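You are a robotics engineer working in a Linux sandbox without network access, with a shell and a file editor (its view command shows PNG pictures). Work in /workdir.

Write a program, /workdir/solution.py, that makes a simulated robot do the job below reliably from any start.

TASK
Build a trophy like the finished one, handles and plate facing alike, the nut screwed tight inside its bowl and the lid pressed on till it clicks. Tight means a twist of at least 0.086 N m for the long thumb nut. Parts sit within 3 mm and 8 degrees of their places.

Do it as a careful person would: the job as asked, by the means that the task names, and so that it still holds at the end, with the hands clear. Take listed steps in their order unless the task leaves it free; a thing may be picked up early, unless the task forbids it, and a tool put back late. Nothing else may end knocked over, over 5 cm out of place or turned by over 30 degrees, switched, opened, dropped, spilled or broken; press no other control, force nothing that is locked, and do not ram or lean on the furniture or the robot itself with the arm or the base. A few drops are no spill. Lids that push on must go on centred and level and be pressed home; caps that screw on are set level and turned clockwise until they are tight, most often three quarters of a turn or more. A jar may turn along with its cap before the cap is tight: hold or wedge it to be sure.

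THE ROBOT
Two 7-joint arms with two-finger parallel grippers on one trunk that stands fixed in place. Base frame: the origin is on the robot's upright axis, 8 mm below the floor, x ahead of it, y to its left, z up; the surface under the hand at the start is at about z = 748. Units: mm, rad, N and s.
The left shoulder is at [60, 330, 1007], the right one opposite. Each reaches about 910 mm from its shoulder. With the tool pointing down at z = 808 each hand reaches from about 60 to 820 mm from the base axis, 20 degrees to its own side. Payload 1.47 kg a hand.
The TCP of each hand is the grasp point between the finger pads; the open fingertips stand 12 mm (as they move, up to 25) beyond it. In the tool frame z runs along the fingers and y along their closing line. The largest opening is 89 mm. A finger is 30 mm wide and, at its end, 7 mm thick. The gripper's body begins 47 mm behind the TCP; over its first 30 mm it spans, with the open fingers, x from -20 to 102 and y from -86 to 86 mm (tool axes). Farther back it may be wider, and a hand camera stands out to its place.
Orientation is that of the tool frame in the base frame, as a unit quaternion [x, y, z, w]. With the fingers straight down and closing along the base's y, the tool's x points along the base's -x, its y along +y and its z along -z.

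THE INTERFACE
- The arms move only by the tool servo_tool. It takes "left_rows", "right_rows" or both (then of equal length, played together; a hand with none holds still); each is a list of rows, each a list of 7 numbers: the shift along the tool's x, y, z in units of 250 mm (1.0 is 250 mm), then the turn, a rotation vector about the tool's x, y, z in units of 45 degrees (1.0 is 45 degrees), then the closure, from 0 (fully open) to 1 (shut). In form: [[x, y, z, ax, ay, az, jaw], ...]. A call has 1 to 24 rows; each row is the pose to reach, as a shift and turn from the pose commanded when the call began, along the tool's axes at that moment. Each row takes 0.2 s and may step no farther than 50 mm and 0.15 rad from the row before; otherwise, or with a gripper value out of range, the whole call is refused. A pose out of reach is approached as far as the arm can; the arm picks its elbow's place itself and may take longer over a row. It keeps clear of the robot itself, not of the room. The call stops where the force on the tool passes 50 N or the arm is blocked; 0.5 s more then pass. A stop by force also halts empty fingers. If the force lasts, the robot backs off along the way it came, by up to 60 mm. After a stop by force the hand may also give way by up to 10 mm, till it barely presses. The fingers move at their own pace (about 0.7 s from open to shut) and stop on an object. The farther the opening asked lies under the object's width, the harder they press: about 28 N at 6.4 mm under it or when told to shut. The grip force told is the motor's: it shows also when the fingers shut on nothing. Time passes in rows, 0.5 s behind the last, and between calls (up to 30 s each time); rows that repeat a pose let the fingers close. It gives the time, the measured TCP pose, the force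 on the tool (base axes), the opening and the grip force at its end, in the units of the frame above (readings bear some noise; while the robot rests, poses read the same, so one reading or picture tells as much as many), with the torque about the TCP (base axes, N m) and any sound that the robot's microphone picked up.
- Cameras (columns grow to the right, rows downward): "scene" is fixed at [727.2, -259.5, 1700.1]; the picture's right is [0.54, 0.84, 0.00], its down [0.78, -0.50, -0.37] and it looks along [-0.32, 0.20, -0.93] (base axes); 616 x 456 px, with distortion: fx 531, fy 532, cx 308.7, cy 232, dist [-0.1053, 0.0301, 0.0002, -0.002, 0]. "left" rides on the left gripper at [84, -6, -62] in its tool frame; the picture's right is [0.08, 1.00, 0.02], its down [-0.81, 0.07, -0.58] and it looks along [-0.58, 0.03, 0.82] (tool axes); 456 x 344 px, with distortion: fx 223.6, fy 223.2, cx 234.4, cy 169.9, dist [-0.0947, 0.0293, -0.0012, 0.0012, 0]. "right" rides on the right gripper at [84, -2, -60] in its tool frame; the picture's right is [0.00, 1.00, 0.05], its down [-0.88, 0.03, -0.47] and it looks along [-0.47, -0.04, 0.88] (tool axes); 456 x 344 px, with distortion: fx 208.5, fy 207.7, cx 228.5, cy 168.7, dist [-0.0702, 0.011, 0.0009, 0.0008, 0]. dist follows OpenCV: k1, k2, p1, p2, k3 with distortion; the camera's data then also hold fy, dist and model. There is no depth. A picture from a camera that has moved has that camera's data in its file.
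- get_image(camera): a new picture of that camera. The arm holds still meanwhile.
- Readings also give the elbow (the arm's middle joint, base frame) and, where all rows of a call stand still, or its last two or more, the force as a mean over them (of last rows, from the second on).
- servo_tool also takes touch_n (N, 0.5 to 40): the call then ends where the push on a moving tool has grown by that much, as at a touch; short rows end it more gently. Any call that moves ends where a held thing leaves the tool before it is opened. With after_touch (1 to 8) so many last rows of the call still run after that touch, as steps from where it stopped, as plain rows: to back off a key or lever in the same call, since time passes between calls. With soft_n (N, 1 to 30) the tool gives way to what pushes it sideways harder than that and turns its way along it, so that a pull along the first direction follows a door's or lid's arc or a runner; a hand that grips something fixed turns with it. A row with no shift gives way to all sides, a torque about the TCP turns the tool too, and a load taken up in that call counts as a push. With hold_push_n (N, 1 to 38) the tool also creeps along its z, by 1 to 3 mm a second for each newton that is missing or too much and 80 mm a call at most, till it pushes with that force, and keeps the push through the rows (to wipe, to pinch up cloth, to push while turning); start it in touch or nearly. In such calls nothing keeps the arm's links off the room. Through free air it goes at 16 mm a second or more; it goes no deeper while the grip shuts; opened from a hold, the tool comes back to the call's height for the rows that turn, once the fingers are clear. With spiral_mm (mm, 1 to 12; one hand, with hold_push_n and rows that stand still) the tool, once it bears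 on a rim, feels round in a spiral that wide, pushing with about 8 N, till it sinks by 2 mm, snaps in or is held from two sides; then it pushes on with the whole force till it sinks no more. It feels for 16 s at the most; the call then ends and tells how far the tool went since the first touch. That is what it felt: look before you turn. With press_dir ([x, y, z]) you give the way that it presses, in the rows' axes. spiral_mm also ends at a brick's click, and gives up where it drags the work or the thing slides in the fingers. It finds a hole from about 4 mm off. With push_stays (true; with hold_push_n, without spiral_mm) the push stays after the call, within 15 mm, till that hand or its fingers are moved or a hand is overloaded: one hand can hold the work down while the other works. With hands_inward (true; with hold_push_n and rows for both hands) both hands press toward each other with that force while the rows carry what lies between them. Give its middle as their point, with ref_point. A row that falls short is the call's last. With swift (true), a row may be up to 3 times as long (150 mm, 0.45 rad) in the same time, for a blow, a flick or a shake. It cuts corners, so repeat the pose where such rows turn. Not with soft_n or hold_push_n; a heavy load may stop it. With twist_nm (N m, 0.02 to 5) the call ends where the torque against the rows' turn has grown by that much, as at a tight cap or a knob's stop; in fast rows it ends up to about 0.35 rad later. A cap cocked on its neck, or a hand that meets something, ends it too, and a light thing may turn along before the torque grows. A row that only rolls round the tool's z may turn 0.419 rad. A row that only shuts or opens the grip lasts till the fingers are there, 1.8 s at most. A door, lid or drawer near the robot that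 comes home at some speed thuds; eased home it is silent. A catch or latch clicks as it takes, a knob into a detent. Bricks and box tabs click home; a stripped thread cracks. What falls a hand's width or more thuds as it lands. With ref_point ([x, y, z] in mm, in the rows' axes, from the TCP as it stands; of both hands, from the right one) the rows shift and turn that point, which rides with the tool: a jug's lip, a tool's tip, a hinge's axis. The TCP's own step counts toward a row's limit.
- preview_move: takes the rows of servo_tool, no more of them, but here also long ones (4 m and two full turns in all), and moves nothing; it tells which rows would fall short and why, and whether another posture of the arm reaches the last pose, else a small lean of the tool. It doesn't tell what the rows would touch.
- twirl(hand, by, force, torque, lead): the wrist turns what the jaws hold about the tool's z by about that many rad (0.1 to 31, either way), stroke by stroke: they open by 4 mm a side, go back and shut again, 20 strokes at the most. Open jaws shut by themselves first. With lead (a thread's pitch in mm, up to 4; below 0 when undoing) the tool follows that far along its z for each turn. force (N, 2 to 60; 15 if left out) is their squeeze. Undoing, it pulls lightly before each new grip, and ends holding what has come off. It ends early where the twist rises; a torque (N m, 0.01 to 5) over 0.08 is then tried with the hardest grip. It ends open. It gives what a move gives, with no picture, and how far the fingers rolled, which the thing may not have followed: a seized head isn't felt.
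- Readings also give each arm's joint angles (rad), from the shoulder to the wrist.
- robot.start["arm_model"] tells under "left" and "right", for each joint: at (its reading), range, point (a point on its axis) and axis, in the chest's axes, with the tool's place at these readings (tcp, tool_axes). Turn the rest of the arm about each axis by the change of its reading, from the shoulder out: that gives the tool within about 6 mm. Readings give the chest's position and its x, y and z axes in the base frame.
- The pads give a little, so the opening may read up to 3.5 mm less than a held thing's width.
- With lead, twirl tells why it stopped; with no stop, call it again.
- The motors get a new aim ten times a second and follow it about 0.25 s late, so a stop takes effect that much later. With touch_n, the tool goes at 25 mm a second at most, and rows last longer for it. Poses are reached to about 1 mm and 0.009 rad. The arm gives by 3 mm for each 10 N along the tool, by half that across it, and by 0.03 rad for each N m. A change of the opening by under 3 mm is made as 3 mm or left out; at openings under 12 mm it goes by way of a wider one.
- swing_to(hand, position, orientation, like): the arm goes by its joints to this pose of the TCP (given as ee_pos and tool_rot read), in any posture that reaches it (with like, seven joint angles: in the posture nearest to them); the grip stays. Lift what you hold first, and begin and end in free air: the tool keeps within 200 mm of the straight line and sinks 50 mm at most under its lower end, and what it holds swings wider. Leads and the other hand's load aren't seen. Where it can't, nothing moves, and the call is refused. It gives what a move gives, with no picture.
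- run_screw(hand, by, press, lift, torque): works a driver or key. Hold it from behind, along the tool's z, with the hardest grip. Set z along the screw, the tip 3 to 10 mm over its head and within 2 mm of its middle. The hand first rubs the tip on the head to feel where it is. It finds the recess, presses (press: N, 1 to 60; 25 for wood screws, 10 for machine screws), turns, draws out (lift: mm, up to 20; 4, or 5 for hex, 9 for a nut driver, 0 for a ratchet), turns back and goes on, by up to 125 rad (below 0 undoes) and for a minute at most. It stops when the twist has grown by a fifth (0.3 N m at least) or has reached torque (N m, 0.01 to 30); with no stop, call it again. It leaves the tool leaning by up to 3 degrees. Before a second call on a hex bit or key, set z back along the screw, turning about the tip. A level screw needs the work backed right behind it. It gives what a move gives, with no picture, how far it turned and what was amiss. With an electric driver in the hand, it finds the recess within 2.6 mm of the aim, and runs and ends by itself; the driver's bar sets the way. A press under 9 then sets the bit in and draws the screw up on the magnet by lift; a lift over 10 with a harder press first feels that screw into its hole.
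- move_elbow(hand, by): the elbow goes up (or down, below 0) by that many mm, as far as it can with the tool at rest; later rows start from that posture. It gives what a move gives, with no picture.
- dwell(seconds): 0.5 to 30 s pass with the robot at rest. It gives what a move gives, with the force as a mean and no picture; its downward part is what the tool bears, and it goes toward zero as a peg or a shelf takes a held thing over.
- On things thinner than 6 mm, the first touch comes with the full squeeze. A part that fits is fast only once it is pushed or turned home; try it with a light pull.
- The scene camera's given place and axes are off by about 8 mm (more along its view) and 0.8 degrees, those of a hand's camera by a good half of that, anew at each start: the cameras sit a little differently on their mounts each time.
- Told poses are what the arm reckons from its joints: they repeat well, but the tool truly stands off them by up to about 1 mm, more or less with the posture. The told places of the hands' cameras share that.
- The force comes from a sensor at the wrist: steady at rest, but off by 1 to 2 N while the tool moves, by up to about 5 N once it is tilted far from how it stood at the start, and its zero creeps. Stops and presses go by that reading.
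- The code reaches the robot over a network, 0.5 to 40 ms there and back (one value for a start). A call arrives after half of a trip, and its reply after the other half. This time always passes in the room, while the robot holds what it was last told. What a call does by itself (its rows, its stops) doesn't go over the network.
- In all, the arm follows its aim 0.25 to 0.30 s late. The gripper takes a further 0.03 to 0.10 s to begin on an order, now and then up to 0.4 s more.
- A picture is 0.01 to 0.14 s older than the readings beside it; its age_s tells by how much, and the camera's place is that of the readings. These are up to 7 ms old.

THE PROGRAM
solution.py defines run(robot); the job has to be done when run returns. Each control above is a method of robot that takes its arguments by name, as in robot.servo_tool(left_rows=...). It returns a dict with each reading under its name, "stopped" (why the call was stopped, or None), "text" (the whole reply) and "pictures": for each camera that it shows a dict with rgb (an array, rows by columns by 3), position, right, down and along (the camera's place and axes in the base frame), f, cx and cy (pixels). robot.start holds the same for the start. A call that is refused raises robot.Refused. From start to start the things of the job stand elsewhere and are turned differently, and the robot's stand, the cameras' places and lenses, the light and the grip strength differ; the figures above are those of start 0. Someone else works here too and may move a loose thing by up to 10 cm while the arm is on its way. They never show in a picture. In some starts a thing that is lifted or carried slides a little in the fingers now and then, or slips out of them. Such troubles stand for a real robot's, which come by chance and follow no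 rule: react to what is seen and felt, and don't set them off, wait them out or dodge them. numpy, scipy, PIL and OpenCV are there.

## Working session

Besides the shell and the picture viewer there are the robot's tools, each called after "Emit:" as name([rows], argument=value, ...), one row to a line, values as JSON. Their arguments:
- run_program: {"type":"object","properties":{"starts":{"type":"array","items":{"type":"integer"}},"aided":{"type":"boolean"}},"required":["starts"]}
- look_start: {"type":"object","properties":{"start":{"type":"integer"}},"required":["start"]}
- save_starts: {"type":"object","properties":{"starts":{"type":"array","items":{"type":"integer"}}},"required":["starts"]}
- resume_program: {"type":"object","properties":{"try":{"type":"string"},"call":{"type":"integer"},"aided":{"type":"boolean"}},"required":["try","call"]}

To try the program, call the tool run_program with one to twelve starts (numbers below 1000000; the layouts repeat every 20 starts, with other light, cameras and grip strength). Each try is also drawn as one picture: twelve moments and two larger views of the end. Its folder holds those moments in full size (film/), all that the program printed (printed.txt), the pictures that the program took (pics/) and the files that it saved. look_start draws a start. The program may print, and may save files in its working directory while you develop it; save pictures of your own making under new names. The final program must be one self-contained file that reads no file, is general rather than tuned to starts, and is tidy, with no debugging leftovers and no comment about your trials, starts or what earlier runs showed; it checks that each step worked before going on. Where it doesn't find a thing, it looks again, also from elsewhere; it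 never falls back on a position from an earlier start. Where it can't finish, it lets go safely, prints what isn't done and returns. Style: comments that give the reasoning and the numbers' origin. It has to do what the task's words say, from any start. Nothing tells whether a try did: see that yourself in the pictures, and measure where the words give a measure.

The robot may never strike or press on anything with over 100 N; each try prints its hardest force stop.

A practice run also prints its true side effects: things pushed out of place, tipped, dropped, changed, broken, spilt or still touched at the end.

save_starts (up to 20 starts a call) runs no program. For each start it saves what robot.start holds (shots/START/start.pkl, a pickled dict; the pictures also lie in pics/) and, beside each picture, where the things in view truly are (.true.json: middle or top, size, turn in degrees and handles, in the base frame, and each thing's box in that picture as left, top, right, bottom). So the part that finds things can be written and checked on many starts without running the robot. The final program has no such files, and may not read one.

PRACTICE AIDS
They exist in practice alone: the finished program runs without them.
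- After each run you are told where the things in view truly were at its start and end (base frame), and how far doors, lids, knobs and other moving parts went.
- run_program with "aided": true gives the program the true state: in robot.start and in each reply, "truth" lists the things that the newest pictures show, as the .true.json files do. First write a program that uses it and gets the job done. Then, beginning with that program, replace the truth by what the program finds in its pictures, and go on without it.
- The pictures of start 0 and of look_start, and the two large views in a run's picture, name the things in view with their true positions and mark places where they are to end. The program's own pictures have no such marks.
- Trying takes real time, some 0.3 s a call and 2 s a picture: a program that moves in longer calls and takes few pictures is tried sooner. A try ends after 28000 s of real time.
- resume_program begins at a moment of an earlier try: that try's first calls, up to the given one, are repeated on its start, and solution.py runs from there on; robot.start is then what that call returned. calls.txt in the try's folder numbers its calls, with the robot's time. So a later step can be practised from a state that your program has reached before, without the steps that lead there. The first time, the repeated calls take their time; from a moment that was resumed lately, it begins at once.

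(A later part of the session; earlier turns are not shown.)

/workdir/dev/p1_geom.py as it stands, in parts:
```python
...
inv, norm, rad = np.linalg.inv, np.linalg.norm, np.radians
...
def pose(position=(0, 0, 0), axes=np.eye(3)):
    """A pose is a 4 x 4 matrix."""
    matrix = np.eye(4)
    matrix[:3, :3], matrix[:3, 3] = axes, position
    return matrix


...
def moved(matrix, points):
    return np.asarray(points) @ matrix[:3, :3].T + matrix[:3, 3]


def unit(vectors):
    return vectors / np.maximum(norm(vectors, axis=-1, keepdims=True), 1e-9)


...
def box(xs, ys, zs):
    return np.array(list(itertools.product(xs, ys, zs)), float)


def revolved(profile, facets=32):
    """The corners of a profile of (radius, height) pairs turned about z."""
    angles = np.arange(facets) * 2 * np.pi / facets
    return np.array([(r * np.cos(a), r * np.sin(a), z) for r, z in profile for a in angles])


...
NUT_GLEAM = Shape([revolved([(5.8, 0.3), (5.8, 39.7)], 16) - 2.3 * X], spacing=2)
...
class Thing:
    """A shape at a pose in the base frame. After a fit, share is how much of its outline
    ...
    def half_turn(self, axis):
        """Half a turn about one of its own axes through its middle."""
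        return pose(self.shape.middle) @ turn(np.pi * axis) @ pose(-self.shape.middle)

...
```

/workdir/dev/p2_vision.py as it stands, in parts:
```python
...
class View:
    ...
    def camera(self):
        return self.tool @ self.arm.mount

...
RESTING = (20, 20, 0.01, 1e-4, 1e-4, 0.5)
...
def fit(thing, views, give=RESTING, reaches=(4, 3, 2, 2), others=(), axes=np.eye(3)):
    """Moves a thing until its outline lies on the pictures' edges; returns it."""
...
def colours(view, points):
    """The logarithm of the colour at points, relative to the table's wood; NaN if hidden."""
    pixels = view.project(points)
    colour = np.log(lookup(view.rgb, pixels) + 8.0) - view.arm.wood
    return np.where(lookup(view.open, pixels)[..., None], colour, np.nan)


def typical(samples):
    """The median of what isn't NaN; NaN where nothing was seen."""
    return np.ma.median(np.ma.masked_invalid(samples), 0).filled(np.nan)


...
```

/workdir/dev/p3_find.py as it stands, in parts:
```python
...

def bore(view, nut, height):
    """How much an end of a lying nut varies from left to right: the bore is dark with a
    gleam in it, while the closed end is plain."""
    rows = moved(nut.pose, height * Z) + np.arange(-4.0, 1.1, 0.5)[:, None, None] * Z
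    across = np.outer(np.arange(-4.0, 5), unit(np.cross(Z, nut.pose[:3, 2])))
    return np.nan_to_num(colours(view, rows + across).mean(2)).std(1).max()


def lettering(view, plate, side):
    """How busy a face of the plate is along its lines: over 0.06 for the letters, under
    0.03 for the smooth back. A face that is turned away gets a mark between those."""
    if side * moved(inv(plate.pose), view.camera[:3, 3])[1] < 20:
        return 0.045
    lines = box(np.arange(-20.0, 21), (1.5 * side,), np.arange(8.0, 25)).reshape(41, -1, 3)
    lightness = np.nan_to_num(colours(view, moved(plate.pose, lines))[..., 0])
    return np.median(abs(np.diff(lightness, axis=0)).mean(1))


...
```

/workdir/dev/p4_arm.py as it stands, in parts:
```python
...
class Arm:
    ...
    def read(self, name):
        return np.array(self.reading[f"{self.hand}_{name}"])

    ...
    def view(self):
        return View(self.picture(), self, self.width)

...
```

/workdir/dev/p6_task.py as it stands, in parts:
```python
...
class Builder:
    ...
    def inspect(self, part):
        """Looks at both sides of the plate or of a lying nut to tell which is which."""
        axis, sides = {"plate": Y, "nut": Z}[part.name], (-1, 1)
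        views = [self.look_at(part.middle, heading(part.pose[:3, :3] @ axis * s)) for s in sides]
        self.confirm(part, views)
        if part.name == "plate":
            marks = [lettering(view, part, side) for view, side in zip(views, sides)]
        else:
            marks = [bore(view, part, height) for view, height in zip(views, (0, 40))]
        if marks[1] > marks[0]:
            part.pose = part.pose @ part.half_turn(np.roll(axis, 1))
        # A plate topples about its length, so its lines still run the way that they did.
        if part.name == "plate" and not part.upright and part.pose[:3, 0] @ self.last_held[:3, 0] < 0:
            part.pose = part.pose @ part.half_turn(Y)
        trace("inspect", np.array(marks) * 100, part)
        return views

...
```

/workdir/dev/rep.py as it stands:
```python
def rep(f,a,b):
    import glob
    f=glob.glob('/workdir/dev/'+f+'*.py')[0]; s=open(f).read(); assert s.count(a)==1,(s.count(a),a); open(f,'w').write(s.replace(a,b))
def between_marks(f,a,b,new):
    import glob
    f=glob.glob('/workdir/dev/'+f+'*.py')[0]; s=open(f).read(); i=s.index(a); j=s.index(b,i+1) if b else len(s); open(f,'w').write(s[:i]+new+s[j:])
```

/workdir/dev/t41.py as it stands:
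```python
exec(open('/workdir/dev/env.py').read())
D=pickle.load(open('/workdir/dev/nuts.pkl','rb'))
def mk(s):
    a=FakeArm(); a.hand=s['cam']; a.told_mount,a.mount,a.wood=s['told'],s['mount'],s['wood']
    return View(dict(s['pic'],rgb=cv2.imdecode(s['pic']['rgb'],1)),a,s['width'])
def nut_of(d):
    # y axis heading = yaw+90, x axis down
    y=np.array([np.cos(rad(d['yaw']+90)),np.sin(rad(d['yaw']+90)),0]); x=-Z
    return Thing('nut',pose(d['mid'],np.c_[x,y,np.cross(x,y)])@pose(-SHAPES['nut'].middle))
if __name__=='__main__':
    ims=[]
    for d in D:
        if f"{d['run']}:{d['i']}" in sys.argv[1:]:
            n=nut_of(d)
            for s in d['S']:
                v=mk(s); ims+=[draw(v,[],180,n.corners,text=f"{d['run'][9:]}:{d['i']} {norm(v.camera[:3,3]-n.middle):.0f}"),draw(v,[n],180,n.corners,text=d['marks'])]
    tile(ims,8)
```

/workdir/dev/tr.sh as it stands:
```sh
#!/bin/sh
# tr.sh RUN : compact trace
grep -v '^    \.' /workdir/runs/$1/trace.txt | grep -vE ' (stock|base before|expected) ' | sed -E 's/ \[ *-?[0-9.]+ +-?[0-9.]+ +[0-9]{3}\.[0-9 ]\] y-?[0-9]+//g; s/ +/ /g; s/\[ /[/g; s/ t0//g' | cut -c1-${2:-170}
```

View /workdir/view/s.png

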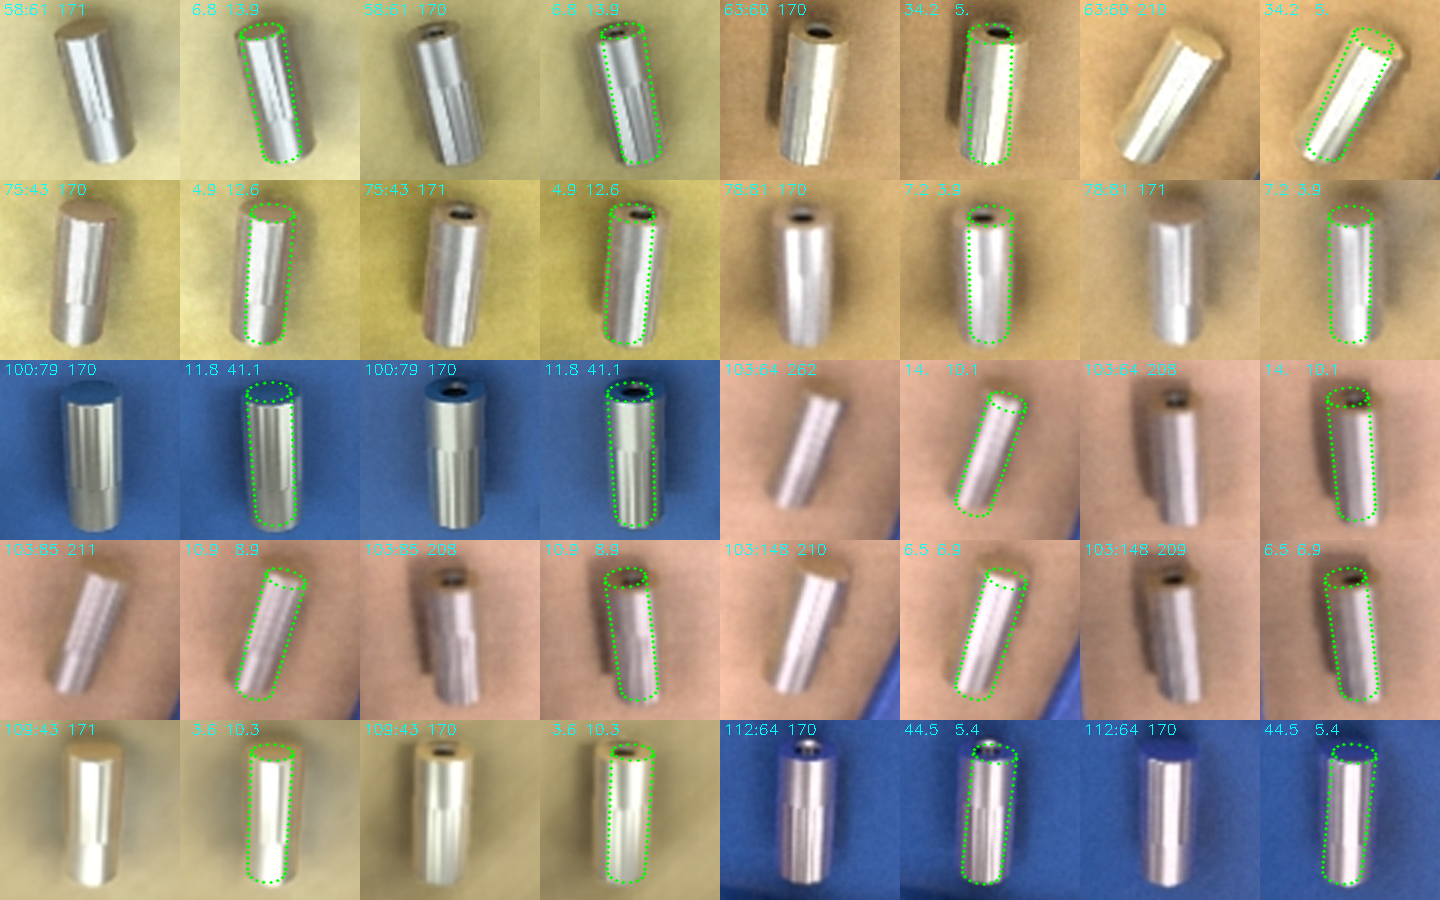

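```bash
cd /workdir && export OMP_NUM_THREADS=1 OPENBLAS_NUM_THREADS=1; cat > dev/t42.py <<'EOF'
__name__='x'
exec(open('/workdir/dev/t41.py').read())
def bore2(view,nut,height,side=5.5,half=1.5,span=4,lat=2.5,mode='max'):
    axis=nut.pose[:3,2]; across=unit(np.cross(Z,axis))
    centres=moved(nut.pose,height*Z)+box(np.arange(-span,span+.1,.5),np.arange(-lat,lat+.1,.5),(0,))@np.array([axis,across,Z])
    def lum(offs): return np.nan_to_num(colours(view,centres[:,None]+np.outer(offs,across))).mean(1)
    L,C,R=lum(-side+np.array([-.5,0,.5])),lum(np.arange(-half,half+.1,.5)),lum(side+np.array([-.5,0,.5]))
    d=np.minimum(L,R)-C
    return {'max':d.max(1),'mean':d.mean(1),'min':d.min(1)}[mode].max()
data=[]
for d in D:
    if d['run']=='024_start102' and d['i']==44: continue
    n=nut_of(d)
    if d['ok'] is False: n.pose=n.pose@n.half_turn(X)
    V=[mk(s) for s in d['S']]
    V.sort(key=lambda v:moved(inv(n.pose),v.camera[:3,3])[2])   # first sees the foot (open)
    data.append((d,n,V))
def ev(f,name):
    m=np.array([[f(V[0],n,0),f(V[1],n,40)] for d,n,V in data]); g=m[:,0]-m[:,1]; o=np.argsort(g)
    print(name,'open min %.2f closed max %.2f'%(m[:,0].min(),m[:,1].max()),[(data[k][0]['run'][9:],*np.round(m[k],2).tolist()) for k in o[:4]])
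ev(bore,'old')
for mode in ('max','mean','min'):
  for side,half in ((5.5,1.5),(5,1.5),(4.5,1.5),(5,2.5)):
    for span in (3,4): ev(lambda v,n,h:bore2(v,n,h,side,half,span,2,mode),f'{mode} {side} {half} {span}')
EOF
python3 dev/t42.py
```

```text
old open min 0.07 closed max 0.16 [('103', 0.08, 0.16), ('103', 0.1, 0.14), ('103', 0.08, 0.1), ('103', 0.09, 0.11)]
max 5.5 1.5 3 open min 0.15 closed max 0.58 [('107', 0.25, 0.48), ('52', 0.26, 0.48), ('28', 0.16, 0.38), ('52', 0.23, 0.26)]
max 5.5 1.5 4 open min 0.15 closed max 0.63 [('107', 0.25, 0.63), ('52', 0.26, 0.48), ('28', 0.16, 0.38), ('47', 0.49, 0.58)]
max 5 1.5 3 open min 0.14 closed max 0.54 [('107', 0.22, 0.52), ('28', 0.14, 0.43), ('52', 0.21, 0.33), ('47', 0.4, 0.45)]
max 5 1.5 4 open min 0.14 closed max 0.56 [('107', 0.22, 0.56), ('52', 0.21, 0.51), ('28', 0.14, 0.43), ('47', 0.4, 0.5)]
max 4.5 1.5 3 open min 0.12 closed max 0.54 [('107', 0.19, 0.54), ('28', 0.12, 0.32), ('47', 0.32, 0.41), ('47', 0.44, 0.43)]
max 4.5 1.5 4 open min 0.12 closed max 0.59 [('107', 0.19, 0.54), ('52', 0.22, 0.46), ('28', 0.12, 0.32), ('52', 0.41, 0.59)]
max 5 2.5 3 open min 0.13 closed max 0.53 [('28', 0.13, 0.41), ('107', 0.26, 0.43), ('52', 0.31, 0.33), ('68', 0.34, 0.33)]
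max 5 2.5 4 open min 0.13 closed max 0.53 [('28', 0.13, 0.41), ('107', 0.26, 0.51), ('52', 0.31, 0.48), ('47', 0.46, 0.46)]
mean 5.5 1.5 3 open min 0.07 closed max 0.40 [('107', 0.07, 0.31), ('28', 0.07, 0.27), ('47', 0.26, 0.35), ('52', 0.18, 0.26)]
mean 5.5 1.5 4 open min 0.07 closed max 0.40 [('107', 0.07, 0.39), ('28', 0.07, 0.27), ('52', 0.14, 0.31), ('52', 0.18, 0.34)]
mean 5 1.5 3 open min 0.05 closed max 0.37 [('107', 0.05, 0.37), ('28', 0.06, 0.29), ('47', 0.19, 0.3), ('47', 0.19, 0.28)]
mean 5 1.5 4 open min 0.05 closed max 0.40 [('107', 0.05, 0.37), ('28', 0.06, 0.29), ('52', 0.13, 0.34), ('52', 0.17, 0.38)]
mean 4.5 1.5 3 open min 0.03 closed max 0.37 [('107', 0.03, 0.37), ('28', 0.05, 0.22), ('47', 0.13, 0.26), ('47', 0.14, 0.27)]
mean 4.5 1.5 4 open min 0.03 closed max 0.40 [('107', 0.03, 0.37), ('52', 0.13, 0.38), ('28', 0.05, 0.22), ('52', 0.16, 0.34)]
mean 5 2.5 3 open min 0.06 closed max 0.36 [('107', 0.06, 0.32), ('28', 0.06, 0.27), ('52', 0.12, 0.17), ('47', 0.22, 0.26)]
mean 5 2.5 4 open min 0.06 closed max 0.38 [('107', 0.06, 0.32), ('52', 0.12, 0.35), ('28', 0.06, 0.27), ('52', 0.14, 0.3)]
min 5.5 1.5 3 open min -0.03 closed max 0.26 [('107', -0.03, 0.21), ('28', 0.01, 0.18), ('112', 0.0, 0.08), ('52', 0.09, 0.17)]
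min 5.5 1.5 4 open min 0.01 closed max 0.26 [('107', 0.05, 0.23), ('28', 0.01, 0.18), ('112', 0.04, 0.14), ('52', 0.15, 0.24)]
min 5 1.5 3 open min -0.04 closed max 0.25 [('107', -0.04, 0.22), ('28', 0.02, 0.17), ('47', 0.11, 0.2), ('47', 0.08, 0.15)]
min 5 1.5 4 open min 0.02 closed max 0.26 [('107', 0.02, 0.22), ('28', 0.02, 0.17), ('47', 0.09, 0.22), ('47', 0.11, 0.21)]
min 4.5 1.5 3 open min -0.00 closed max 0.25 [('107', -0.0, 0.21), ('28', 0.02, 0.13), ('47', 0.08, 0.14), ('102', 0.05, 0.1)]
min 4.5 1.5 4 open min 0.00 closed max 0.27 [('107', 0.0, 0.21), ('28', 0.02, 0.13), ('52', 0.13, 0.21), ('47', 0.08, 0.15)]
min 5 2.5 3 open min -0.00 closed max 0.24 [('107', -0.0, 0.22), ('28', 0.01, 0.16), ('47', 0.07, 0.16), ('102', 0.08, 0.12)]
min 5 2.5 4 open min 0.01 closed max 0.25 [('107', 0.03, 0.22), ('52', 0.06, 0.21), ('28', 0.01, 0.16), ('47', 0.09, 0.24)]
```

```bash
cd /workdir && export OMP_NUM_THREADS=1 OPENBLAS_NUM_THREADS=1; cat > dev/t42.py <<'EOF'
__name__='x'
exec(open('/workdir/dev/t41.py').read())
data=[]
for d in D:
    if d['run']=='024_start102' and d['i']==44: continue
    n=nut_of(d)
    if d['ok'] is False: n.pose=n.pose@n.half_turn(X)
    V=[mk(s) for s in d['S']]
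    V.sort(key=lambda v:moved(inv(n.pose),v.camera[:3,3])[2])   # first sees the foot (open)
    data.append((d,n,V))
def ev(f,name):
    m=np.array([[f(V[0],n,0),f(V[1],n,40)] for d,n,V in data]); g=m[:,0]/np.maximum(m[:,1],.005); o=np.argsort(g)
    print(name,'open min %.2f closed max %.2f'%(m[:,0].min(),m[:,1].max()),[(data[k][0]['run'][9:],*np.round(m[k],2).tolist()) for k in o[:5]])
def refit():
    E=[];S=[]
    for d,n,V in data:
        p=fit(Thing('nut',n.pose),V,RESTING,(8,6,4,3,2)); fit(p,V); n.pose=p.pose; S.append((p.support,p.share))
        t=[t for t in d['S'][1]['truth'] if 'nut' in t['name']]
        if t: E.append((p.middle-t[0]['centre'])@p.pose[:3,:3])
    E=np.array(E); print('err rms',np.sqrt((E**2).mean(0)),'max',abs(E).max(0),'mean',E.mean(0),'support',np.min(S,0),np.mean(S,0))
refit(); ev(bore,'old')
e=NUT_GLEAM.edges; NUT_GLEAM.edges=e[:,(e[0,:,0]<-2.3)|(abs(e[1,:,2])>0.1)]
refit(); ev(bore,'old+clip')
def bore2(view,nut,height,side=5.5,half=1.5,span=4,lat=2.5,mode='max'):
    axis=nut.pose[:3,2]; across=unit(np.cross(Z,axis))
    centres=moved(nut.pose,height*Z)+box(np.arange(-span,span+.1,.5),np.arange(-lat,lat+.1,.5),(0,))@np.array([axis,across,Z])
    def lum(offs,up=0): return np.nan_to_num(colours(view,centres[:,None]+np.outer(offs,across)+up*Z)).mean(1)
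    mid=np.arange(-half,half+.1,.5)
    L,C,R,U=lum(-side+np.array([-.5,0,.5])),lum(mid),lum(side+np.array([-.5,0,.5])),lum(mid,9)
    d=np.min([L,R,U],0)-C
    return {'max':d.max(1),'mean':d.mean(1),'min':d.min(1)}[mode].max()
for mode in ('max','mean'):
  for side,half in ((5.5,1.5),(5,2.5)):
    for span in (1,2,3): ev(lambda v,n,h:bore2(v,n,h,side,half,span,2,mode),f'{mode} {side} {half} {span}')
def bore3(view, nut, height,w=4,lo=-4,hi=1):
    rows = moved(nut.pose, height * Z) + np.arange(lo, hi+.1, 0.5)[:, None, None] * Z
    across = np.outer(np.arange(-w, w+.1), unit(np.cross(Z, nut.pose[:3, 2])))
    return np.nan_to_num(colours(view, rows + across).mean(2)).std(1).max()
for w in (4,5,6):
  for lo,hi in ((-4,1),(-5,0),(-6,-1),(-3,2)): ev(lambda v,n,h:bore3(v,n,h,w,lo,hi),f'std {w} {lo} {hi}')
EOF
python3 dev/t42.py
```

```text
err rms [0.52 1.36 1.  ] max [1.3  2.85 3.  ] mean [ 0.12  0.57 -0.48] support [0.39 0.46] [0.49 0.55]
old open min 0.07 closed max 0.16 [('103', 0.08, 0.16), ('103', 0.08, 0.15), ('103', 0.1, 0.14), ('103', 0.07, 0.09), ('103', 0.09, 0.11)]
err rms [0.52 1.36 0.76] max [1.3  2.85 1.8 ] mean [ 0.12  0.55 -0.46] support [0.38 0.45] [0.53 0.59]
old+clip open min 0.07 closed max 0.12 [('103', 0.08, 0.06), ('58', 0.15, 0.12), ('78', 0.07, 0.04), ('100', 0.23, 0.11), ('59', 0.21, 0.1)]
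max 5.5 1.5 1 open min 0.08 closed max 0.25 [('52', 0.08, 0.08), ('102', 0.33, 0.25), ('107', 0.23, 0.17), ('75', 0.08, 0.06), ('101', 0.15, 0.07)]
max 5.5 1.5 2 open min 0.11 closed max 0.30 [('28', 0.11, 0.22), ('107', 0.23, 0.3), ('102', 0.42, 0.27), ('104', 0.26, 0.16), ('68', 0.4, 0.2)]
max 5.5 1.5 3 open min 0.11 closed max 0.58 [('28', 0.11, 0.43), ('52', 0.26, 0.58), ('107', 0.23, 0.39), ('52', 0.26, 0.29), ('104', 0.17, 0.18)]
max 5 2.5 1 open min 0.03 closed max 0.29 [('52', 0.04, 0.06), ('101', 0.03, 0.05), ('102', 0.35, 0.29), ('107', 0.25, 0.13), ('75', 0.1, 0.05)]
max 5 2.5 2 open min 0.13 closed max 0.34 [('28', 0.13, 0.22), ('68', 0.32, 0.34), ('107', 0.25, 0.22), ('102', 0.44, 0.29), ('104', 0.29, 0.13)]
max 5 2.5 3 open min 0.13 closed max 0.55 [('28', 0.13, 0.28), ('52', 0.31, 0.55), ('107', 0.25, 0.42), ('68', 0.32, 0.34), ('47', 0.47, 0.4)]
mean 5.5 1.5 1 open min -0.10 closed max 0.17 [('28', -0.1, 0.03), ('107', -0.03, 0.09), ('102', 0.03, 0.17), ('56', 0.01, 0.04), ('52', 0.01, 0.03)]
mean 5.5 1.5 2 open min -0.04 closed max 0.21 [('28', -0.04, 0.14), ('107', 0.04, 0.18), ('52', 0.03, 0.06), ('52', 0.07, 0.14), ('104', 0.15, 0.15)]
mean 5.5 1.5 3 open min 0.04 closed max 0.36 [('28', 0.04, 0.29), ('107', 0.04, 0.28), ('52', 0.04, 0.15), ('52', 0.12, 0.36), ('104', 0.06, 0.12)]
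mean 5 2.5 1 open min -0.08 closed max 0.20 [('28', -0.08, 0.03), ('52', -0.03, 0.04), ('107', 0.0, 0.06), ('102', 0.0, 0.04), ('102', 0.04, 0.2)]
mean 5 2.5 2 open min -0.03 closed max 0.20 [('28', -0.03, 0.14), ('107', 0.06, 0.12), ('52', 0.06, 0.11), ('102', 0.24, 0.2), ('68', 0.22, 0.18)]
mean 5 2.5 3 open min 0.02 closed max 0.33 [('28', 0.02, 0.19), ('52', 0.06, 0.33), ('107', 0.06, 0.3), ('52', 0.04, 0.09), ('47', 0.19, 0.26)]
std 4 -4 1 open min 0.07 closed max 0.12 [('103', 0.08, 0.06), ('58', 0.15, 0.12), ('78', 0.07, 0.04), ('100', 0.23, 0.11), ('59', 0.21, 0.1)]
std 4 -5 0 open min 0.07 closed max 0.12 [('58', 0.15, 0.12), ('78', 0.07, 0.05), ('103', 0.08, 0.05), ('63', 0.12, 0.06), ('3', 0.1, 0.05)]
std 4 -6 -1 open min 0.06 closed max 0.21 [('58', 0.15, 0.12), ('78', 0.07, 0.05), ('69', 0.06, 0.04), ('58', 0.16, 0.1), ('100', 0.17, 0.11)]
std 4 -3 2 open min 0.08 closed max 0.14 [('103', 0.08, 0.12), ('59', 0.32, 0.14), ('59', 0.19, 0.08), ('58', 0.35, 0.12), ('59', 0.25, 0.08)]
std 5 -4 1 open min 0.07 closed max 0.15 [('58', 0.17, 0.15), ('103', 0.08, 0.07), ('78', 0.07, 0.04), ('59', 0.2, 0.1), ('100', 0.24, 0.12)]
std 5 -5 0 open min 0.07 closed max 0.15 [('58', 0.17, 0.15), ('78', 0.07, 0.06), ('58', 0.18, 0.12), ('3', 0.1, 0.06), ('63', 0.11, 0.07)]
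std 5 -6 -1 open min 0.07 closed max 0.21 [('78', 0.07, 0.07), ('58', 0.17, 0.15), ('58', 0.18, 0.12), ('100', 0.22, 0.14), ('65', 0.13, 0.08)]
std 5 -3 2 open min 0.08 closed max 0.14 [('103', 0.08, 0.12), ('59', 0.19, 0.09), ('59', 0.31, 0.14), ('58', 0.32, 0.13), ('58', 0.18, 0.07)]
std 6 -4 1 open min 0.08 closed max 0.17 [('58', 0.19, 0.17), ('78', 0.08, 0.06), ('103', 0.09, 0.06), ('58', 0.19, 0.12), ('59', 0.19, 0.11)]
std 6 -5 0 open min 0.07 closed max 0.17 [('78', 0.08, 0.08), ('58', 0.19, 0.17), ('3', 0.1, 0.08), ('58', 0.19, 0.14), ('63', 0.11, 0.08)]
std 6 -6 -1 open min 0.07 closed max 0.20 [('78', 0.08, 0.08), ('58', 0.19, 0.17), ('65', 0.12, 0.1), ('3', 0.1, 0.08), ('111', 0.11, 0.09)]
std 6 -3 2 open min 0.08 closed max 0.15 [('103', 0.08, 0.12), ('58', 0.19, 0.12), ('58', 0.3, 0.15), ('31', 0.12, 0.06), ('59', 0.19, 0.09)]
```

```bash
cd /workdir && export OMP_NUM_THREADS=1 OPENBLAS_NUM_THREADS=1; sed -i '/^def bore2/,$d' dev/t42.py; cat >> dev/t42.py <<'EOF'
def bore4(view,nut,height,w=5,lo=-3,hi=3):
    out=nut.pose[:3,2]*(1 if height else -1); across=unit(np.cross(Z,out))
    ends=moved(nut.pose,height*Z)+np.outer(np.arange(-4,4.1,.25),out)
    L=lambda p:np.nan_to_num(colours(view,p)).mean(-1)
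    top=ends[:,None]+8*Z+np.outer(np.arange(-3,3.1),across)
    end=ends[(L(top-out)+L(top-2*out)-L(top+out)-L(top+2*out)).mean(1).argmax()]
    return L(end+np.arange(lo,hi+.1,.5)[:,None,None]*Z+np.outer(np.arange(-w,w+.1),across)).std(1).max()
for w in (4,5):
  for lo,hi in ((-3,3),(-2,2),(-3,1),(-2,4)): ev(lambda v,n,h:bore4(v,n,h,w,lo,hi),f'align {w} {lo} {hi}')
def bore5(view,nut,height,span=3,lat=2,bw=2,bh=1,norm_=True):
    out=nut.pose[:3,2]*(1 if height else -1); across=unit(np.cross(Z,out))
    P=moved(nut.pose,height*Z)+np.arange(-span,span+.1,.5)[:,None,None]*out+np.outer(np.arange(-lat-bw,lat+bw+.1,.5),across)
    V=np.float32(np.nan_to_num(colours(view,P)+view.arm.wood).max(-1))
    ring=moved(nut.pose,20*Z)+revolved([(35,-8)],32)
    ref=np.nanmedian((colours(view,ring)+view.arm.wood).max(-1))
    return ref-cv2.blur(V,(int(4*bw+1),int(2*bh+1)))[:,int(2*bw):-int(2*bw)].min()
def ev2(f,name):
    m=np.array([[f(V[0],n,0),f(V[1],n,40)] for d,n,V in data]); g=m[:,0]-m[:,1]; o=np.argsort(g)
    print(name,'open min %.2f closed max %.2f'%(m[:,0].min(),m[:,1].max()),[(data[k][0]['run'][9:],*np.round(m[k],2).tolist()) for k in o[:5]])
for span in (2,3,4):
  for bw,bh in ((1,1),(2,1),(1.5,2)): ev2(lambda v,n,h:bore5(v,n,h,span,2,bw,bh),f'dark {span} {bw} {bh}')
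EOF
python3 dev/t42.py | tail -n +5
```

```text
align 4 -3 3 open min 0.11 closed max 0.08 [('103', 0.11, 0.05), ('65', 0.21, 0.08), ('103', 0.15, 0.05), ('31', 0.14, 0.04), ('119', 0.19, 0.06)]
align 4 -2 2 open min 0.06 closed max 0.06 [('103', 0.09, 0.05), ('103', 0.1, 0.04), ('103', 0.06, 0.02), ('65', 0.12, 0.04), ('119', 0.19, 0.06)]
align 4 -3 1 open min 0.06 closed max 0.06 [('103', 0.07, 0.05), ('78', 0.06, 0.04), ('103', 0.09, 0.05), ('103', 0.08, 0.04), ('3', 0.1, 0.04)]
align 4 -2 4 open min 0.14 closed max 0.08 [('59', 0.2, 0.08), ('31', 0.14, 0.03), ('65', 0.33, 0.08), ('103', 0.2, 0.05), ('53', 0.23, 0.05)]
align 5 -3 3 open min 0.11 closed max 0.09 [('65', 0.21, 0.09), ('103', 0.11, 0.05), ('103', 0.15, 0.06), ('119', 0.17, 0.06), ('31', 0.15, 0.04)]
align 5 -2 2 open min 0.07 closed max 0.08 [('103', 0.08, 0.05), ('103', 0.1, 0.05), ('103', 0.07, 0.03), ('65', 0.14, 0.06), ('111', 0.11, 0.04)]
align 5 -3 1 open min 0.06 closed max 0.09 [('78', 0.06, 0.04), ('103', 0.1, 0.06), ('103', 0.08, 0.05), ('103', 0.08, 0.04), ('63', 0.11, 0.05)]
align 5 -2 4 open min 0.13 closed max 0.09 [('59', 0.19, 0.09), ('31', 0.13, 0.05), ('65', 0.33, 0.09), ('59', 0.2, 0.06), ('104', 0.16, 0.04)]
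dark 2 1 1 open min 0.27 closed max 0.70 [('104', 0.27, 0.6), ('104', 0.3, 0.61), ('107', 0.66, 0.7), ('31', 0.65, 0.61), ('52', 0.56, 0.5)]
dark 2 2 1 open min 0.26 closed max 0.69 [('104', 0.26, 0.61), ('104', 0.3, 0.61), ('107', 0.62, 0.69), ('31', 0.6, 0.6), ('28', 0.48, 0.46)]
dark 2 1.5 2 open min 0.24 closed max 0.68 [('104', 0.25, 0.6), ('104', 0.24, 0.59), ('107', 0.63, 0.68), ('52', 0.47, 0.48), ('31', 0.61, 0.59)]
dark 3 1 1 open min 0.27 closed max 0.74 [('104', 0.27, 0.73), ('104', 0.3, 0.74), ('107', 0.66, 0.73), ('53', 0.65, 0.66), ('31', 0.65, 0.64)]
dark 3 2 1 open min 0.26 closed max 0.73 [('104', 0.26, 0.72), ('104', 0.3, 0.73), ('107', 0.62, 0.73), ('53', 0.58, 0.68), ('31', 0.6, 0.63)]
dark 3 1.5 2 open min 0.25 closed max 0.72 [('104', 0.25, 0.69), ('104', 0.27, 0.7), ('107', 0.57, 0.72), ('53', 0.53, 0.63), ('31', 0.57, 0.62)]
dark 4 1 1 open min 0.27 closed max 0.89 [('104', 0.27, 0.73), ('104', 0.3, 0.74), ('53', 0.65, 0.89), ('107', 0.66, 0.76), ('112', 0.55, 0.56)]
dark 4 2 1 open min 0.26 closed max 0.88 [('104', 0.26, 0.73), ('104', 0.3, 0.74), ('53', 0.58, 0.88), ('107', 0.62, 0.75), ('47', 0.67, 0.73)]
dark 4 1.5 2 open min 0.23 closed max 0.80 [('104', 0.23, 0.73), ('104', 0.25, 0.73), ('53', 0.53, 0.8), ('107', 0.57, 0.75), ('52', 0.52, 0.58)]
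```

```bash
cd /workdir && export OMP_NUM_THREADS=1 OPENBLAS_NUM_THREADS=1; cat > /tmp/e.py <<'EOF'
import sys; sys.path.insert(0,'dev')
from rep import *
between_marks('p3','def bore(','def lettering(','''def bore(view, nut, side):
    """How much an end of a lying nut varies from left to right: over 0.13 for the dark bore,
    under 0.09 for the closed end. The end is where the gleam along the nut's top stops."""
    outward = side * nut.pose[:3, 2]
    rows = (nut.middle + np.arange(15, 25, 0.25)[:, None, None] * outward
            + np.outer(np.arange(-4.0, 5), np.cross(Z, outward)))
    gleam = lightness(view, rows + 8 * Z).mean(1)
    end = rows[gaussian_filter1d(gleam, 5, order=1, mode="nearest").argmin()]
    return lightness(view, end + np.arange(-2, 4.1, 0.5)[:, None, None] * Z).std(1).max()


''')
rep('p3',"""    lightness = np.nan_to_num(colours(view, moved(plate.pose, lines))[..., 0])
    return np.median(abs(np.diff(lightness, axis=0)).mean(1))""","""    red = np.nan_to_num(colours(view, moved(plate.pose, lines))[..., 0])
    return np.median(abs(np.diff(red, axis=0)).mean(1))""")
rep('p2','''def typical(samples):''','''def lightness(view, points):
    return np.nan_to_num(colours(view, points)).mean(-1)


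def typical(samples):''')
rep('p6',"""        if part.name == "plate":
            marks = [lettering(view, part, side) for view, side in zip(views, sides)]
        else:
            marks = [bore(view, part, height) for view, height in zip(views, (0, 40))]
""","""        marks = [mark(view, part, side) for view, side in zip(views, sides)]
""")
rep('p6',"""        axis, sides = {"plate": Y, "nut": Z}[part.name], (-1, 1)
""","""        (axis, mark), sides = {"plate": (Y, lettering), "nut": (Z, bore)}[part.name], (-1, 1)
""")
EOF
python3 /tmp/e.py; sed -i '/^refit(); ev(bore,.old.)/,$d' dev/t42.py; cat >> dev/t42.py <<'EOF'
f=lambda v,n,h:bore(v,n,1 if h else -1)
ev(f,'as run'); refit(); ev(f,'refit')
e=NUT_GLEAM.edges; NUT_GLEAM.edges=e[:,(e[0,:,0]<-2.3)|(abs(e[1,:,2])>0.1)]
refit(); ev(f,'clip')
EOF
python3 dev/t42.py
```

```text
as run open min 0.14 closed max 0.05 [('31', 0.15, 0.03), ('103', 0.2, 0.04), ('103', 0.24, 0.05), ('104', 0.14, 0.03), ('103', 0.3, 0.04)]
err rms [0.52 1.36 1.  ] max [1.3  2.85 3.  ] mean [ 0.12  0.57 -0.48] support [0.39 0.46] [0.49 0.55]
refit open min 0.13 closed max 0.07 [('31', 0.15, 0.03), ('103', 0.24, 0.05), ('103', 0.21, 0.04), ('65', 0.32, 0.06), ('104', 0.13, 0.02)]
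err rms [0.52 1.36 0.76] max [1.3  2.85 1.8 ] mean [ 0.12  0.55 -0.46] support [0.38 0.45] [0.53 0.59]
clip open min 0.13 closed max 0.08 [('65', 0.33, 0.08), ('103', 0.2, 0.05), ('31', 0.15, 0.03), ('103', 0.21, 0.04), ('104', 0.13, 0.02)]
```

```bash
cd /workdir && grep -E "SETBACK|PUSHED" runs/01[78]_*/trace.txt runs/02[14]_*/trace.txt | sed -E 's/runs.//; s/.trace.txt//; s/<.*>//' | grep -v "024_start10[024]" | cut -c1-110
```

```text
017_start41:330 #36 SETBACK the collar wasn't between the jaws
017_start41:540 #61 SETBACK the arm fell short of its aim
017_start46:158 #19 SETBACK the hand met something on its way to the plinth
017_start47:356 #39 SETBACK the hand met something on its way to the bowl
017_start47:368 #40 SETBACK the hand met something on its way to the bowl
017_start47:370 #40 SETBACK the bowl can't be gripped where it is
017_start52:89 #12 SETBACK the arm fell short of its aim
017_start52:473 #49 SETBACK the base isn't where it was
017_start57:347 #39 SETBACK the bowl isn't where it was
017_start58:209 #25 SETBACK the collar isn't where it was
017_start58:568 #65 SETBACK no hand reaches the nut from above
017_start58:576 #66 SETBACK no hand reaches the nut from above
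017_start58:584 #67 SETBACK no hand reaches the nut from above
017_start58:589 #68 SETBACK no hand reaches the nut from above
017_start58:597 #69 SETBACK no hand reaches the nut from above
017_start58:605 #70 SETBACK no hand reaches the nut from above
017_start58:610 #71 SETBACK no hand reaches the nut from above
017_start58:618 #72 SETBACK no hand reaches the nut from above
017_start59:230 #27 SETBACK the column isn't where it was
017_start59:458 #57 SETBACK the nut can't be gripped where it is
017_start59:548 #71 SETBACK the nut can't be gripped where it is
017_start59:633 #85 SETBACK the nut can't be gripped where it is
017_start59:733 #100 SETBACK the hand met something on its way to the nut
017_start59:750 #102 SETBACK the nut can't be gripped where it is
017_start59:849 #117 SETBACK the hand met something on its way to the nut
017_start59:866 #119 SETBACK the nut can't be gripped where it is
017_start59:954 #133 SETBACK the nut can't be gripped where it is
018_start47:788 #69 SETBACK the lid doesn't go down to its place
018_start53:206 #22 SETBACK the plinth doesn't go down to its place
018_start53:674 #69 SETBACK the nut isn't where it was
018_start53:786 #86 SETBACK it found no way there; nothing moved
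018_start53:1070 #94 SETBACK the lid doesn't go down to its place
018_start58:92 #13 SETBACK stopped in row 17 (right hand): the held thing left the tool; the commanded pose is
018_start58:97 #14 SETBACK the base isn't where it was
018_start58:103 #15 SETBACK the base isn't where it was
018_start58:108 #16 SETBACK the base isn't where it was
018_start58:114 #17 SETBACK the base isn't where it was
018_start58:119 #18 SETBACK the base isn't where it was
018_start58:125 #19 SETBACK the base isn't where it was
018_start58:130 #20 SETBACK the base isn't where it was
018_start59:188 #23 SETBACK the collar isn't where it was
021_start63:149 #19 SETBACK stopped in row 4 (left hand): the held thing left the tool; the commanded pose is 
021_start65:272 #31 SETBACK the collar isn't where it was
021_start65:496 #58 SETBACK the nut isn't where it was
021_start68:102 #15 SETBACK stopped in row 1 (left hand): the held thing left the tool; the commanded pose is 
021_start68:203 #31 SETBACK stopped in row 4 (left hand): the held thing left the tool; the commanded pose is 
021_start71:92 #14 SETBACK the plate isn't where it was
021_start71:180 #29 SETBACK the plate isn't where it was
021_start71:270 #44 SETBACK the plate isn't where it was
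021_start71:360 #59 SETBACK the plate isn't where it was
021_start71:449 #74 SETBACK the plate isn't where it was
021_start71:537 #89 SETBACK the plate isn't where it was
021_start71:626 #104 SETBACK the plate isn't where it was
021_start71:713 #119 SETBACK the plate isn't where it was
021_start75:413 #45 SETBACK stopped in row 11 (right hand): the held thing left the tool; the commanded pose i
021_start78:91 #13 SETBACK the arm fell short of its aim
021_start78:102 #14 SETBACK the base isn't where it was
021_start78:299 #38 base  PUSHED
021_start78:325 #39 SETBACK the plinth doesn't go down to its place
024_start101:169 #20 SETBACK the hand met something on its way to the plinth
024_start101:178 #21 SETBACK the plinth isn't where it was
024_start103:152 #18 SETBACK the plate doesn't go down to its place
024_start103:175 #19 base  PUSHED
024_start103:671 #69 SETBACK the nut doesn't go down to its place
024_start103:885 #90 SETBACK the nut doesn't go down to its place
024_start103:1101 #111 SETBACK the nut doesn't go down to its place
024_start103:1312 #132 SETBACK the nut doesn't go down to its place
024_start112:189 #22 SETBACK the plinth doesn't go down to its place
024_start112:311 #39 base  PUSHED
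024_start119:275 #30 SETBACK the hand met something on its way to the collar
024_start119:282 #31 SETBACK the collar isn't where it was
```

```bash
cd /workdir && sh dev/tr.sh 024_start103 150 | sed -n 1,32p; echo; sh dev/tr.sh 024_start112 150 | awk '/MOVE.*plinth/{f=1} f' | head -34
```

```text
44 #11 SURVEY 740.99 <tray 0.70 E[22.7 430.2 0.2] dy2> <tray 0.67 E[0.5 0.6 0.2] dy1> <base 0.63 E[0.3 -0. 0.3] dy0>
87 #13 confirm <plate 0.82 E[0.3 -0.7 -0. ] dy180> 0.89
87 #13 inspect [1.6 7.4] <plate 0.70 E[0.3 -0.7 -0. ] dy-0>
87 #13 MOVE <plate 0.70 E[0.3 -0.7 -0. ] dy-0> left 17.99 0.00 19
97 #14 confirm <plate 0.60 E[0.1 -0. -0. ] dy-0> 0.73
103 #15 confirm <plate 0.83 E[0.2 0.6 -0. ] dy-0> 0.79
104 #15 gripped 2.30 24.3
114 #16 in hand <plate 0.76 E[0.3 0.4 0.8] dy1> [-0. -0. -0.]
114 #16 base <base 0.71 E[0.7 0.9 0.3] dy0> 
120 #16 seated [-0.2 -0.2 12.2] True
122 #17 in hand <plate 0.78 E[0.6 0.5 0.1] dy-0> [0.1 0.1 -0. ]
122 #17 base <base 0.72 E[0.8 1.1 0.3] dy0> 
128 #17 seated [-0.2 -0.2 12. ] True
130 #18 in hand <plate 0.77 E[0.4 0.6 0.1] dy-0> [0. 0.1 -0. ]
130 #18 base <base 0.72 E[-0.2 1. 0.3] dy0> 
135 #18 CAUGHT 12.93
148 #18 spiral [-3.7 1.9 -0.3]
149 #18 seated [-3.8 1.8 -0.3] True
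152 #18 SETBACK the plate doesn't go down to its place
175 #19 base <base 0.77 E[-0.4 0.9 0.3] dy0> PUSHED
175 #19 placed <plate 0.07 E[-34.6 -176.4 26. ] dy-126>
180 #20 base <base 0.74 E[-0.4 0.7 0.3] dy0> 
180 #20 placed <plate 0.15 E[-39.9 -174.7 26. ] dy-123>
218 #32 SURVEY 740.99 <tray 0.70 E[21.8 429.9 -0.8] dy2> <tray 0.63 E[0.7 0.7 -0.8] dy-0> <base 0.70 E[-0.4 0.2 0.3] dy-0>
265 #34 confirm <plate 0.76 E[-0.2 0.8 0. ] dy-180> 0.76
265 #34 inspect [1.7 17.1] <plate 0.73 E[-0.2 0.9 0. ] dy0>
265 #34 MOVE <plate 0.73 E[-0.2 0.9 0. ] dy0> left 17.99 0.00 19
271 #35 confirm <plate 0.64 E[-0.2 0.5 0. ] dy0> 0.78
277 #36 confirm <plate 0.84 E[-0.5 1.1 0. ] dy0> 0.82
278 #36 gripped 2.30 24.7
288 #37 in hand <plate 0.84 E[0.8 0.7 -0.2] dy-0> [0.4 0.6 -0. ]
288 #37 base <base 0.70 E[0.4 1.2 0.3] dy-0> 

131 #17 MOVE <plinth 0.83 E[-0.5 0.7 -0.1] dy-1> left 5.02 35.00 70
136 #18 confirm <plinth 0.94 E[-0.2 0.2 -0.1] dy0> 0.94
141 #19 confirm <plinth 0.79 E[-0.2 0.5 -0.1] dy0> 0.79
143 #19 gripped 54.00 27.7
154 #20 in hand <plinth 0.85 E[-0.5 1. -1.4] t6 dy0> [-0.1 0.3 -3.2]
154 #20 base <base 0.67 E[-0.1 1.1 -0.8] dy1> 
165 #20 seated [0.4 0.5 88.1] True
168 #21 in hand <plinth 0.85 E[-0.1 1.6 -2.2] t6 dy1> [-0.1 0.3 -3.2]
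168 #21 base <base 0.68 E[-0.1 1.1 -0.8] dy0> 
176 #21 seated [0.2 0.4 99.6] True
179 #22 in hand <plinth 0.85 E[-0.4 1.3 -1.5] t6 dy1> [-0.1 0.3 -3.2]
179 #22 base <base 0.64 E[-0.1 1.1 -0.8] dy0> 
186 #22 seated [-0.1 0.1 99.5] True
189 #22 SETBACK the plinth doesn't go down to its place
214 #23 base <base 0.63 E[-0.3 0.9 -0.8] dy0> 
214 #23 placed <plinth 0.09 E[99.9 -291.2 20.9] t11 dy21>
220 #24 base <base 0.69 E[0.4 0. -0.8] dy0> 
220 #24 placed <plinth 0.05 E[99.5 -292.4 20.9] t11 dy23>
259 #36 SURVEY 743.89 <tray 0.60> <tray 0.55> <base 0.67 E[0.1 0.6 -0.8] dy0>
259 #36 MOVE <plinth 0.81 t12 E[-0.5 0.6 0.5] t11 dy-0> left 6.71 35.00 70
296 #37 confirm <plinth 0.92 t12 E[-0.5 0.2 0.5] t11 dy0> 0.92
301 #38 confirm <plinth 0.92 t12 E[-0.3 0.2 0.5] t11 dy0> 0.93
303 #38 gripped 54.00 28.0
311 #39 in hand <plinth 0.96 E[0.6 0.7 0.1] t2 dy0> [0.3 -0.6 0. ]
311 #39 base <base 0.73 E[-0. 1.3 -0.8] dy0> PUSHED
325 #39 seated [0.1 -0.3 1.8] True
330 #40 base <base 0.79 E[-0.1 1.3 -0.8] dy0> 
330 #40 placed <plinth 0.91 E[-0.3 1.5 -0.1] dy-0>
330 #40 MOVE <collar 0.84 E[-1.3 0.8 -0.1]> right 11.36 35.00 57.50
340 #41 confirm <collar 0.85 E[-0.2 0.4 -0.1]> 0.85
345 #42 confirm <collar 0.70 E[0. 0.9 -0.1]> 0.69
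347 #42 gripped 41.20 27.9
355 #43 in hand <collar 0.78 E[0.3 0.4 -0.3] t1> [0.1 -0. 0. ]
355 #43 base <base 0.72 E[0.4 0.8 -0.8] dy0> 
```

```bash
cd /workdir && awk '/^114 #16 base/{f=1} /^152 /{f=0} f' runs/024_start103/trace.txt | sed -E 's/ q\[[^]]*\]//; s/ +/ /g' | cut -c1-210; echo;  awk '/^154 #20 base/{f=1} /^189 /{f=0} f' runs/024_start112/trace.txt | sed -E 's/ q\[[^]]*\]//; s/ +/ /g' | cut -c1-170
```

```text
114 #16 base <base 0.71 [489.7 -21.1 815.3] y56 t0 E[0.7 0.9 0.3] t0 dy0> 
 . 115.8 l [525.9 -44.8 840.8] e[0.4 0.1 0.3] r8 F[ 0. -0.3 0.1] w2.3 
 . 118.5 l [525.7 -44.8 827.6] e[0.2 0.1 2.1] r8 F[-0.6 0.5 2.3] w2.3 ['touch_n'] 
 . 119.5 l [525.3 -45.1 826.7] e[-0.2 -0.2 17.2] r3 F[-0.6 -0.6 -0.1] w2.3 ['touch_n'] ['stopped in row 2 (left hand): the force on the tool changed by as much as was asked; the commanded pose now li']
120 #16 seated [-0.2 -0.2 12.2] True
 . 122.5 l [525.4 -44.6 865.5] e[-0.1 0.3 0. ] r3 F[-0.1 -0.3 0.1] w2.3 
122 #17 expected <plate 0.00 [525.5 -44.6 838.1] y56 t0 E[0.5 0.4 0.1] t0 dy0>
122 #17 in hand <plate 0.78 [525.6 -44.5 838.1] y56 t0 E[0.6 0.5 0.1] t0 dy-0> [ 0.1 0.1 -0. ]
122 #17 base <base 0.72 [489.8 -20.9 815.3] y56 t0 E[0.8 1.1 0.3] t0 dy0> 
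 . 123.7 l [526. -44.9 840.3] e[ 0.5 -0.1 -0.2] r8 F[0. 0.2 0.6] w2.3 
 . 126.5 l [525.4 -45. 827. ] e[-0.1 -0.2 1.5] r6 F[-1.4 0.6 3.6] w2.3 ['touch_n'] 
 . 127.5 l [525.3 -45. 826.5] e[-0.2 -0.2 17. ] r5 F[-0.3 -0.2 0.2] w2.3 ['touch_n'] ['stopped in row 3 (left hand): the force on the tool changed by as much as was asked; the commanded pose now li']
128 #17 seated [-0.2 -0.2 12. ] True
 . 129.7 l [525.3 -44.3 866.5] e[-0.2 0.5 1. ] r3 F[ 0.1 -0.1 0.2] w2.3 
130 #18 expected <plate 0.00 [525.4 -44.4 839.1] y56 t0 E[0.4 0.6 0.1] t0 dy0>
130 #18 in hand <plate 0.77 [525.4 -44.4 839.1] y56 t0 E[0.4 0.6 0.1] t0 dy-0> [ 0. 0.1 -0. ]
130 #18 base <base 0.72 [489.8 -21. 815.3] y56 t0 E[-0.2 1. 0.3] t0 dy0> 
 . 130.9 l [525.4 -44.4 841.5] e[-0.2 0.5 1. ] r4 F[-0.5 -0.5 0.1] w2.3 
 . 134.0 l [525.3 -44.8 827.5] e[-0.3 0.1 2. ] r4 F[-0.7 0.2 0.3] w2.3 ['touch_n'] ['stopped in row 11 (left hand): the force on the tool changed by as much as was asked; the commanded pose now l']
 . 135.3 l [525.2 -44.9 827.4] e[-0.4 0. 1.9] r4 F[-0.5 0. 0.4] w2.3 ['touch_n'] ['stopped in row 2 (left hand): the force on the tool changed by as much as was asked; the commanded pose now li']
135 #18 CAUGHT 12.93
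 . 147.9 l [521.9 -43. 814.2] e[ -3.7 1.9 -13.2] r29 F[0.4 0.1 1. ] w2.3 ['hold_push_n', 'spiral_mm'] ['the left tool went since the first touch: [-3.6, 1.8, -0.1]', 'stopped in row 3 (left hand): it sank and b
148 #18 spiral [-3.7 1.9 -0.3]
 . 148.9 l [521.8 -43.1 814.2] e[-0.1 -0.1 4.7] r3 F[ 0.4 -0.1 0.9] w2.3 ['touch_n'] ['stopped in row 2 (left hand): the force on the tool changed by as much as was asked; the commanded pose now li']
149 #18 seated [-3.8 1.8 -0.3] True
 . 151.7 l [522. -43.6 866.1] e[ 0.1 -0.6 0.6] r2 F[-0.2 -0.2 -0.1] w2.3 

154 #20 base <base 0.67 [554.9 124.1 818.2] y-151 t0 E[-0.1 1.1 -0.8] t0 dy1> 
 . 155.8 l [560.8 112.6 934.3] e[-0. -0.5 -0. ] r6 F[-0.6 -0.2 -0.7] w54.0 
 . 158.7 l [561. 113.6 921.5] e[0.2 0.5 5.3] r5 F[-0.9 0.2 -1.2] w54.0 ['touch_n'] ['stopped in row 12 (left hand): the force on the tool changed by as much as was asked;
 . 160.0 l [560.9 113.3 916.9] e[0.1 0.2 0.7] r2 F[-0.7 1.8 -0.6] w54.0 ['touch_n'] 
 . 161.7 l [560.6 113.3 905.8] e[-0.2 0.2 49. ] r4 F[-0.9 -0.3 -0.9] w54.0 ['touch_n'] ['stopped in row 6 (left hand): the force on the tool changed by as much as was ask
 . 163.4 l [560.9 113.4 895.4] e[ 0.1 0.3 48.2] r3 F[-1. -0.1 -1. ] w54.0 ['touch_n'] ['stopped in row 6 (left hand): the force on the tool changed by as much as was aske
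 . 164.4 l [561.2 113.6 893.7] e[ 0.4 0.5 57.6] r3 F[-0.6 -0.1 -0.4] w54.0 ['touch_n'] ['stopped in row 3 (left hand): the force on the tool changed by as much as was ask
 . 165.3 l [561.2 113.6 893.7] e[ 0.4 0.5 58.3] r3 F[-0.2 -0.5 -0.1] w54.0 ['touch_n'] ['stopped in row 2 (left hand): the force on the tool changed by as much as was ask
165 #20 seated [ 0.4 0.5 88.1] True
 . 168.5 l [560.9 112.8 955.5] e[ 0.1 -0.3 -0.7] r3 F[-0.6 -0.3 -0.9] w54.0 
168 #21 expected <plinth 0.00 [562. 111.2 934. ] y-151 t0 E[-0. 1.2 1. ] t6 dy1>
168 #21 in hand <plinth 0.85 [561.9 111.6 930.8] y-151 t0 E[-0.1 1.6 -2.2] t6 dy1> [-0.1 0.3 -3.2]
168 #21 base <base 0.68 [554.9 124.1 818.2] y-152 t0 E[-0.1 1.1 -0.8] t0 dy0> 
 . 169.8 l [560.9 112.9 933.8] e[ 0.1 -0.2 -0.5] r2 F[-0.8 -0.2 -1.1] w54.0 
 . 172.4 l [561. 113.3 921.5] e[0.2 0.2 5.3] r1 F[-0.8 -0.2 -0.6] w54.0 ['touch_n'] ['stopped in row 11 (left hand): the force on the tool changed by as much as was asked
 . 173.8 l [561.2 113.4 916.9] e[0.4 0.3 0.7] r2 F[-0.4 -0.4 -0.9] w54.0 ['touch_n'] 
 . 175.4 l [560.9 113.4 905.4] e[ 0.1 0.3 48.6] r1 F[-0.6 -0.3 -1. ] w54.0 ['touch_n'] ['stopped in row 6 (left hand): the force on the tool changed by as much as was ask
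 . 176.4 l [561. 113.5 905.2] e[ 0.2 0.4 59.8] r3 F[-0.8 -0.1 -0.5] w54.0 ['touch_n'] ['stopped in row 2 (left hand): the force on the tool changed by as much as was aske
176 #21 seated [ 0.2 0.4 99.6] True
 . 179.2 l [561. 113.5 956.2] e[0.2 0.4 0. ] r2 F[-0.5 -0.2 -1.1] w54.0 
179 #22 expected <plinth 0.00 [561.7 112. 934.7] y-151 t0 E[-0.3 1. 1.7] t6 dy1>
179 #22 in hand <plinth 0.85 [561.6 112.3 931.5] y-151 t0 E[-0.4 1.3 -1.5] t6 dy1> [-0.1 0.3 -3.2]
179 #22 base <base 0.64 [554.9 124.1 818.2] y-152 t0 E[-0.1 1.1 -0.8] t0 dy0> 
 . 180.4 l [560.5 112.4 934.4] e[-0.3 -0.7 0.1] r4 F[-0.6 -0.3 -0.6] w54.0 
 . 183.6 l [560.9 113.1 916. ] e[ 0.1 0. -0.2] r2 F[-0.9 0.2 -0.7] w54.0 ['touch_n'] 
 . 185.2 l [560.5 113. 905.6] e[-0.3 -0.1 48.8] r3 F[-0.9 -0.5 -0.6] w54.0 ['touch_n'] ['stopped in row 6 (left hand): the force on the tool changed by as much as was ask
 . 186.2 l [560.7 113.2 905.1] e[-0.1 0.1 57.9] r2 F[-0.8 -0.6 -0.8] w54.0 ['touch_n'] ['stopped in row 2 (left hand): the force on the tool changed by as much as was ask
186 #22 seated [-0.1 0.1 99.5] True
 . 188.9 l [560.9 112.6 956. ] e[ 0.1 -0.5 -0.2] r2 F[-0.6 -0.3 -0.7] w54.0 
```

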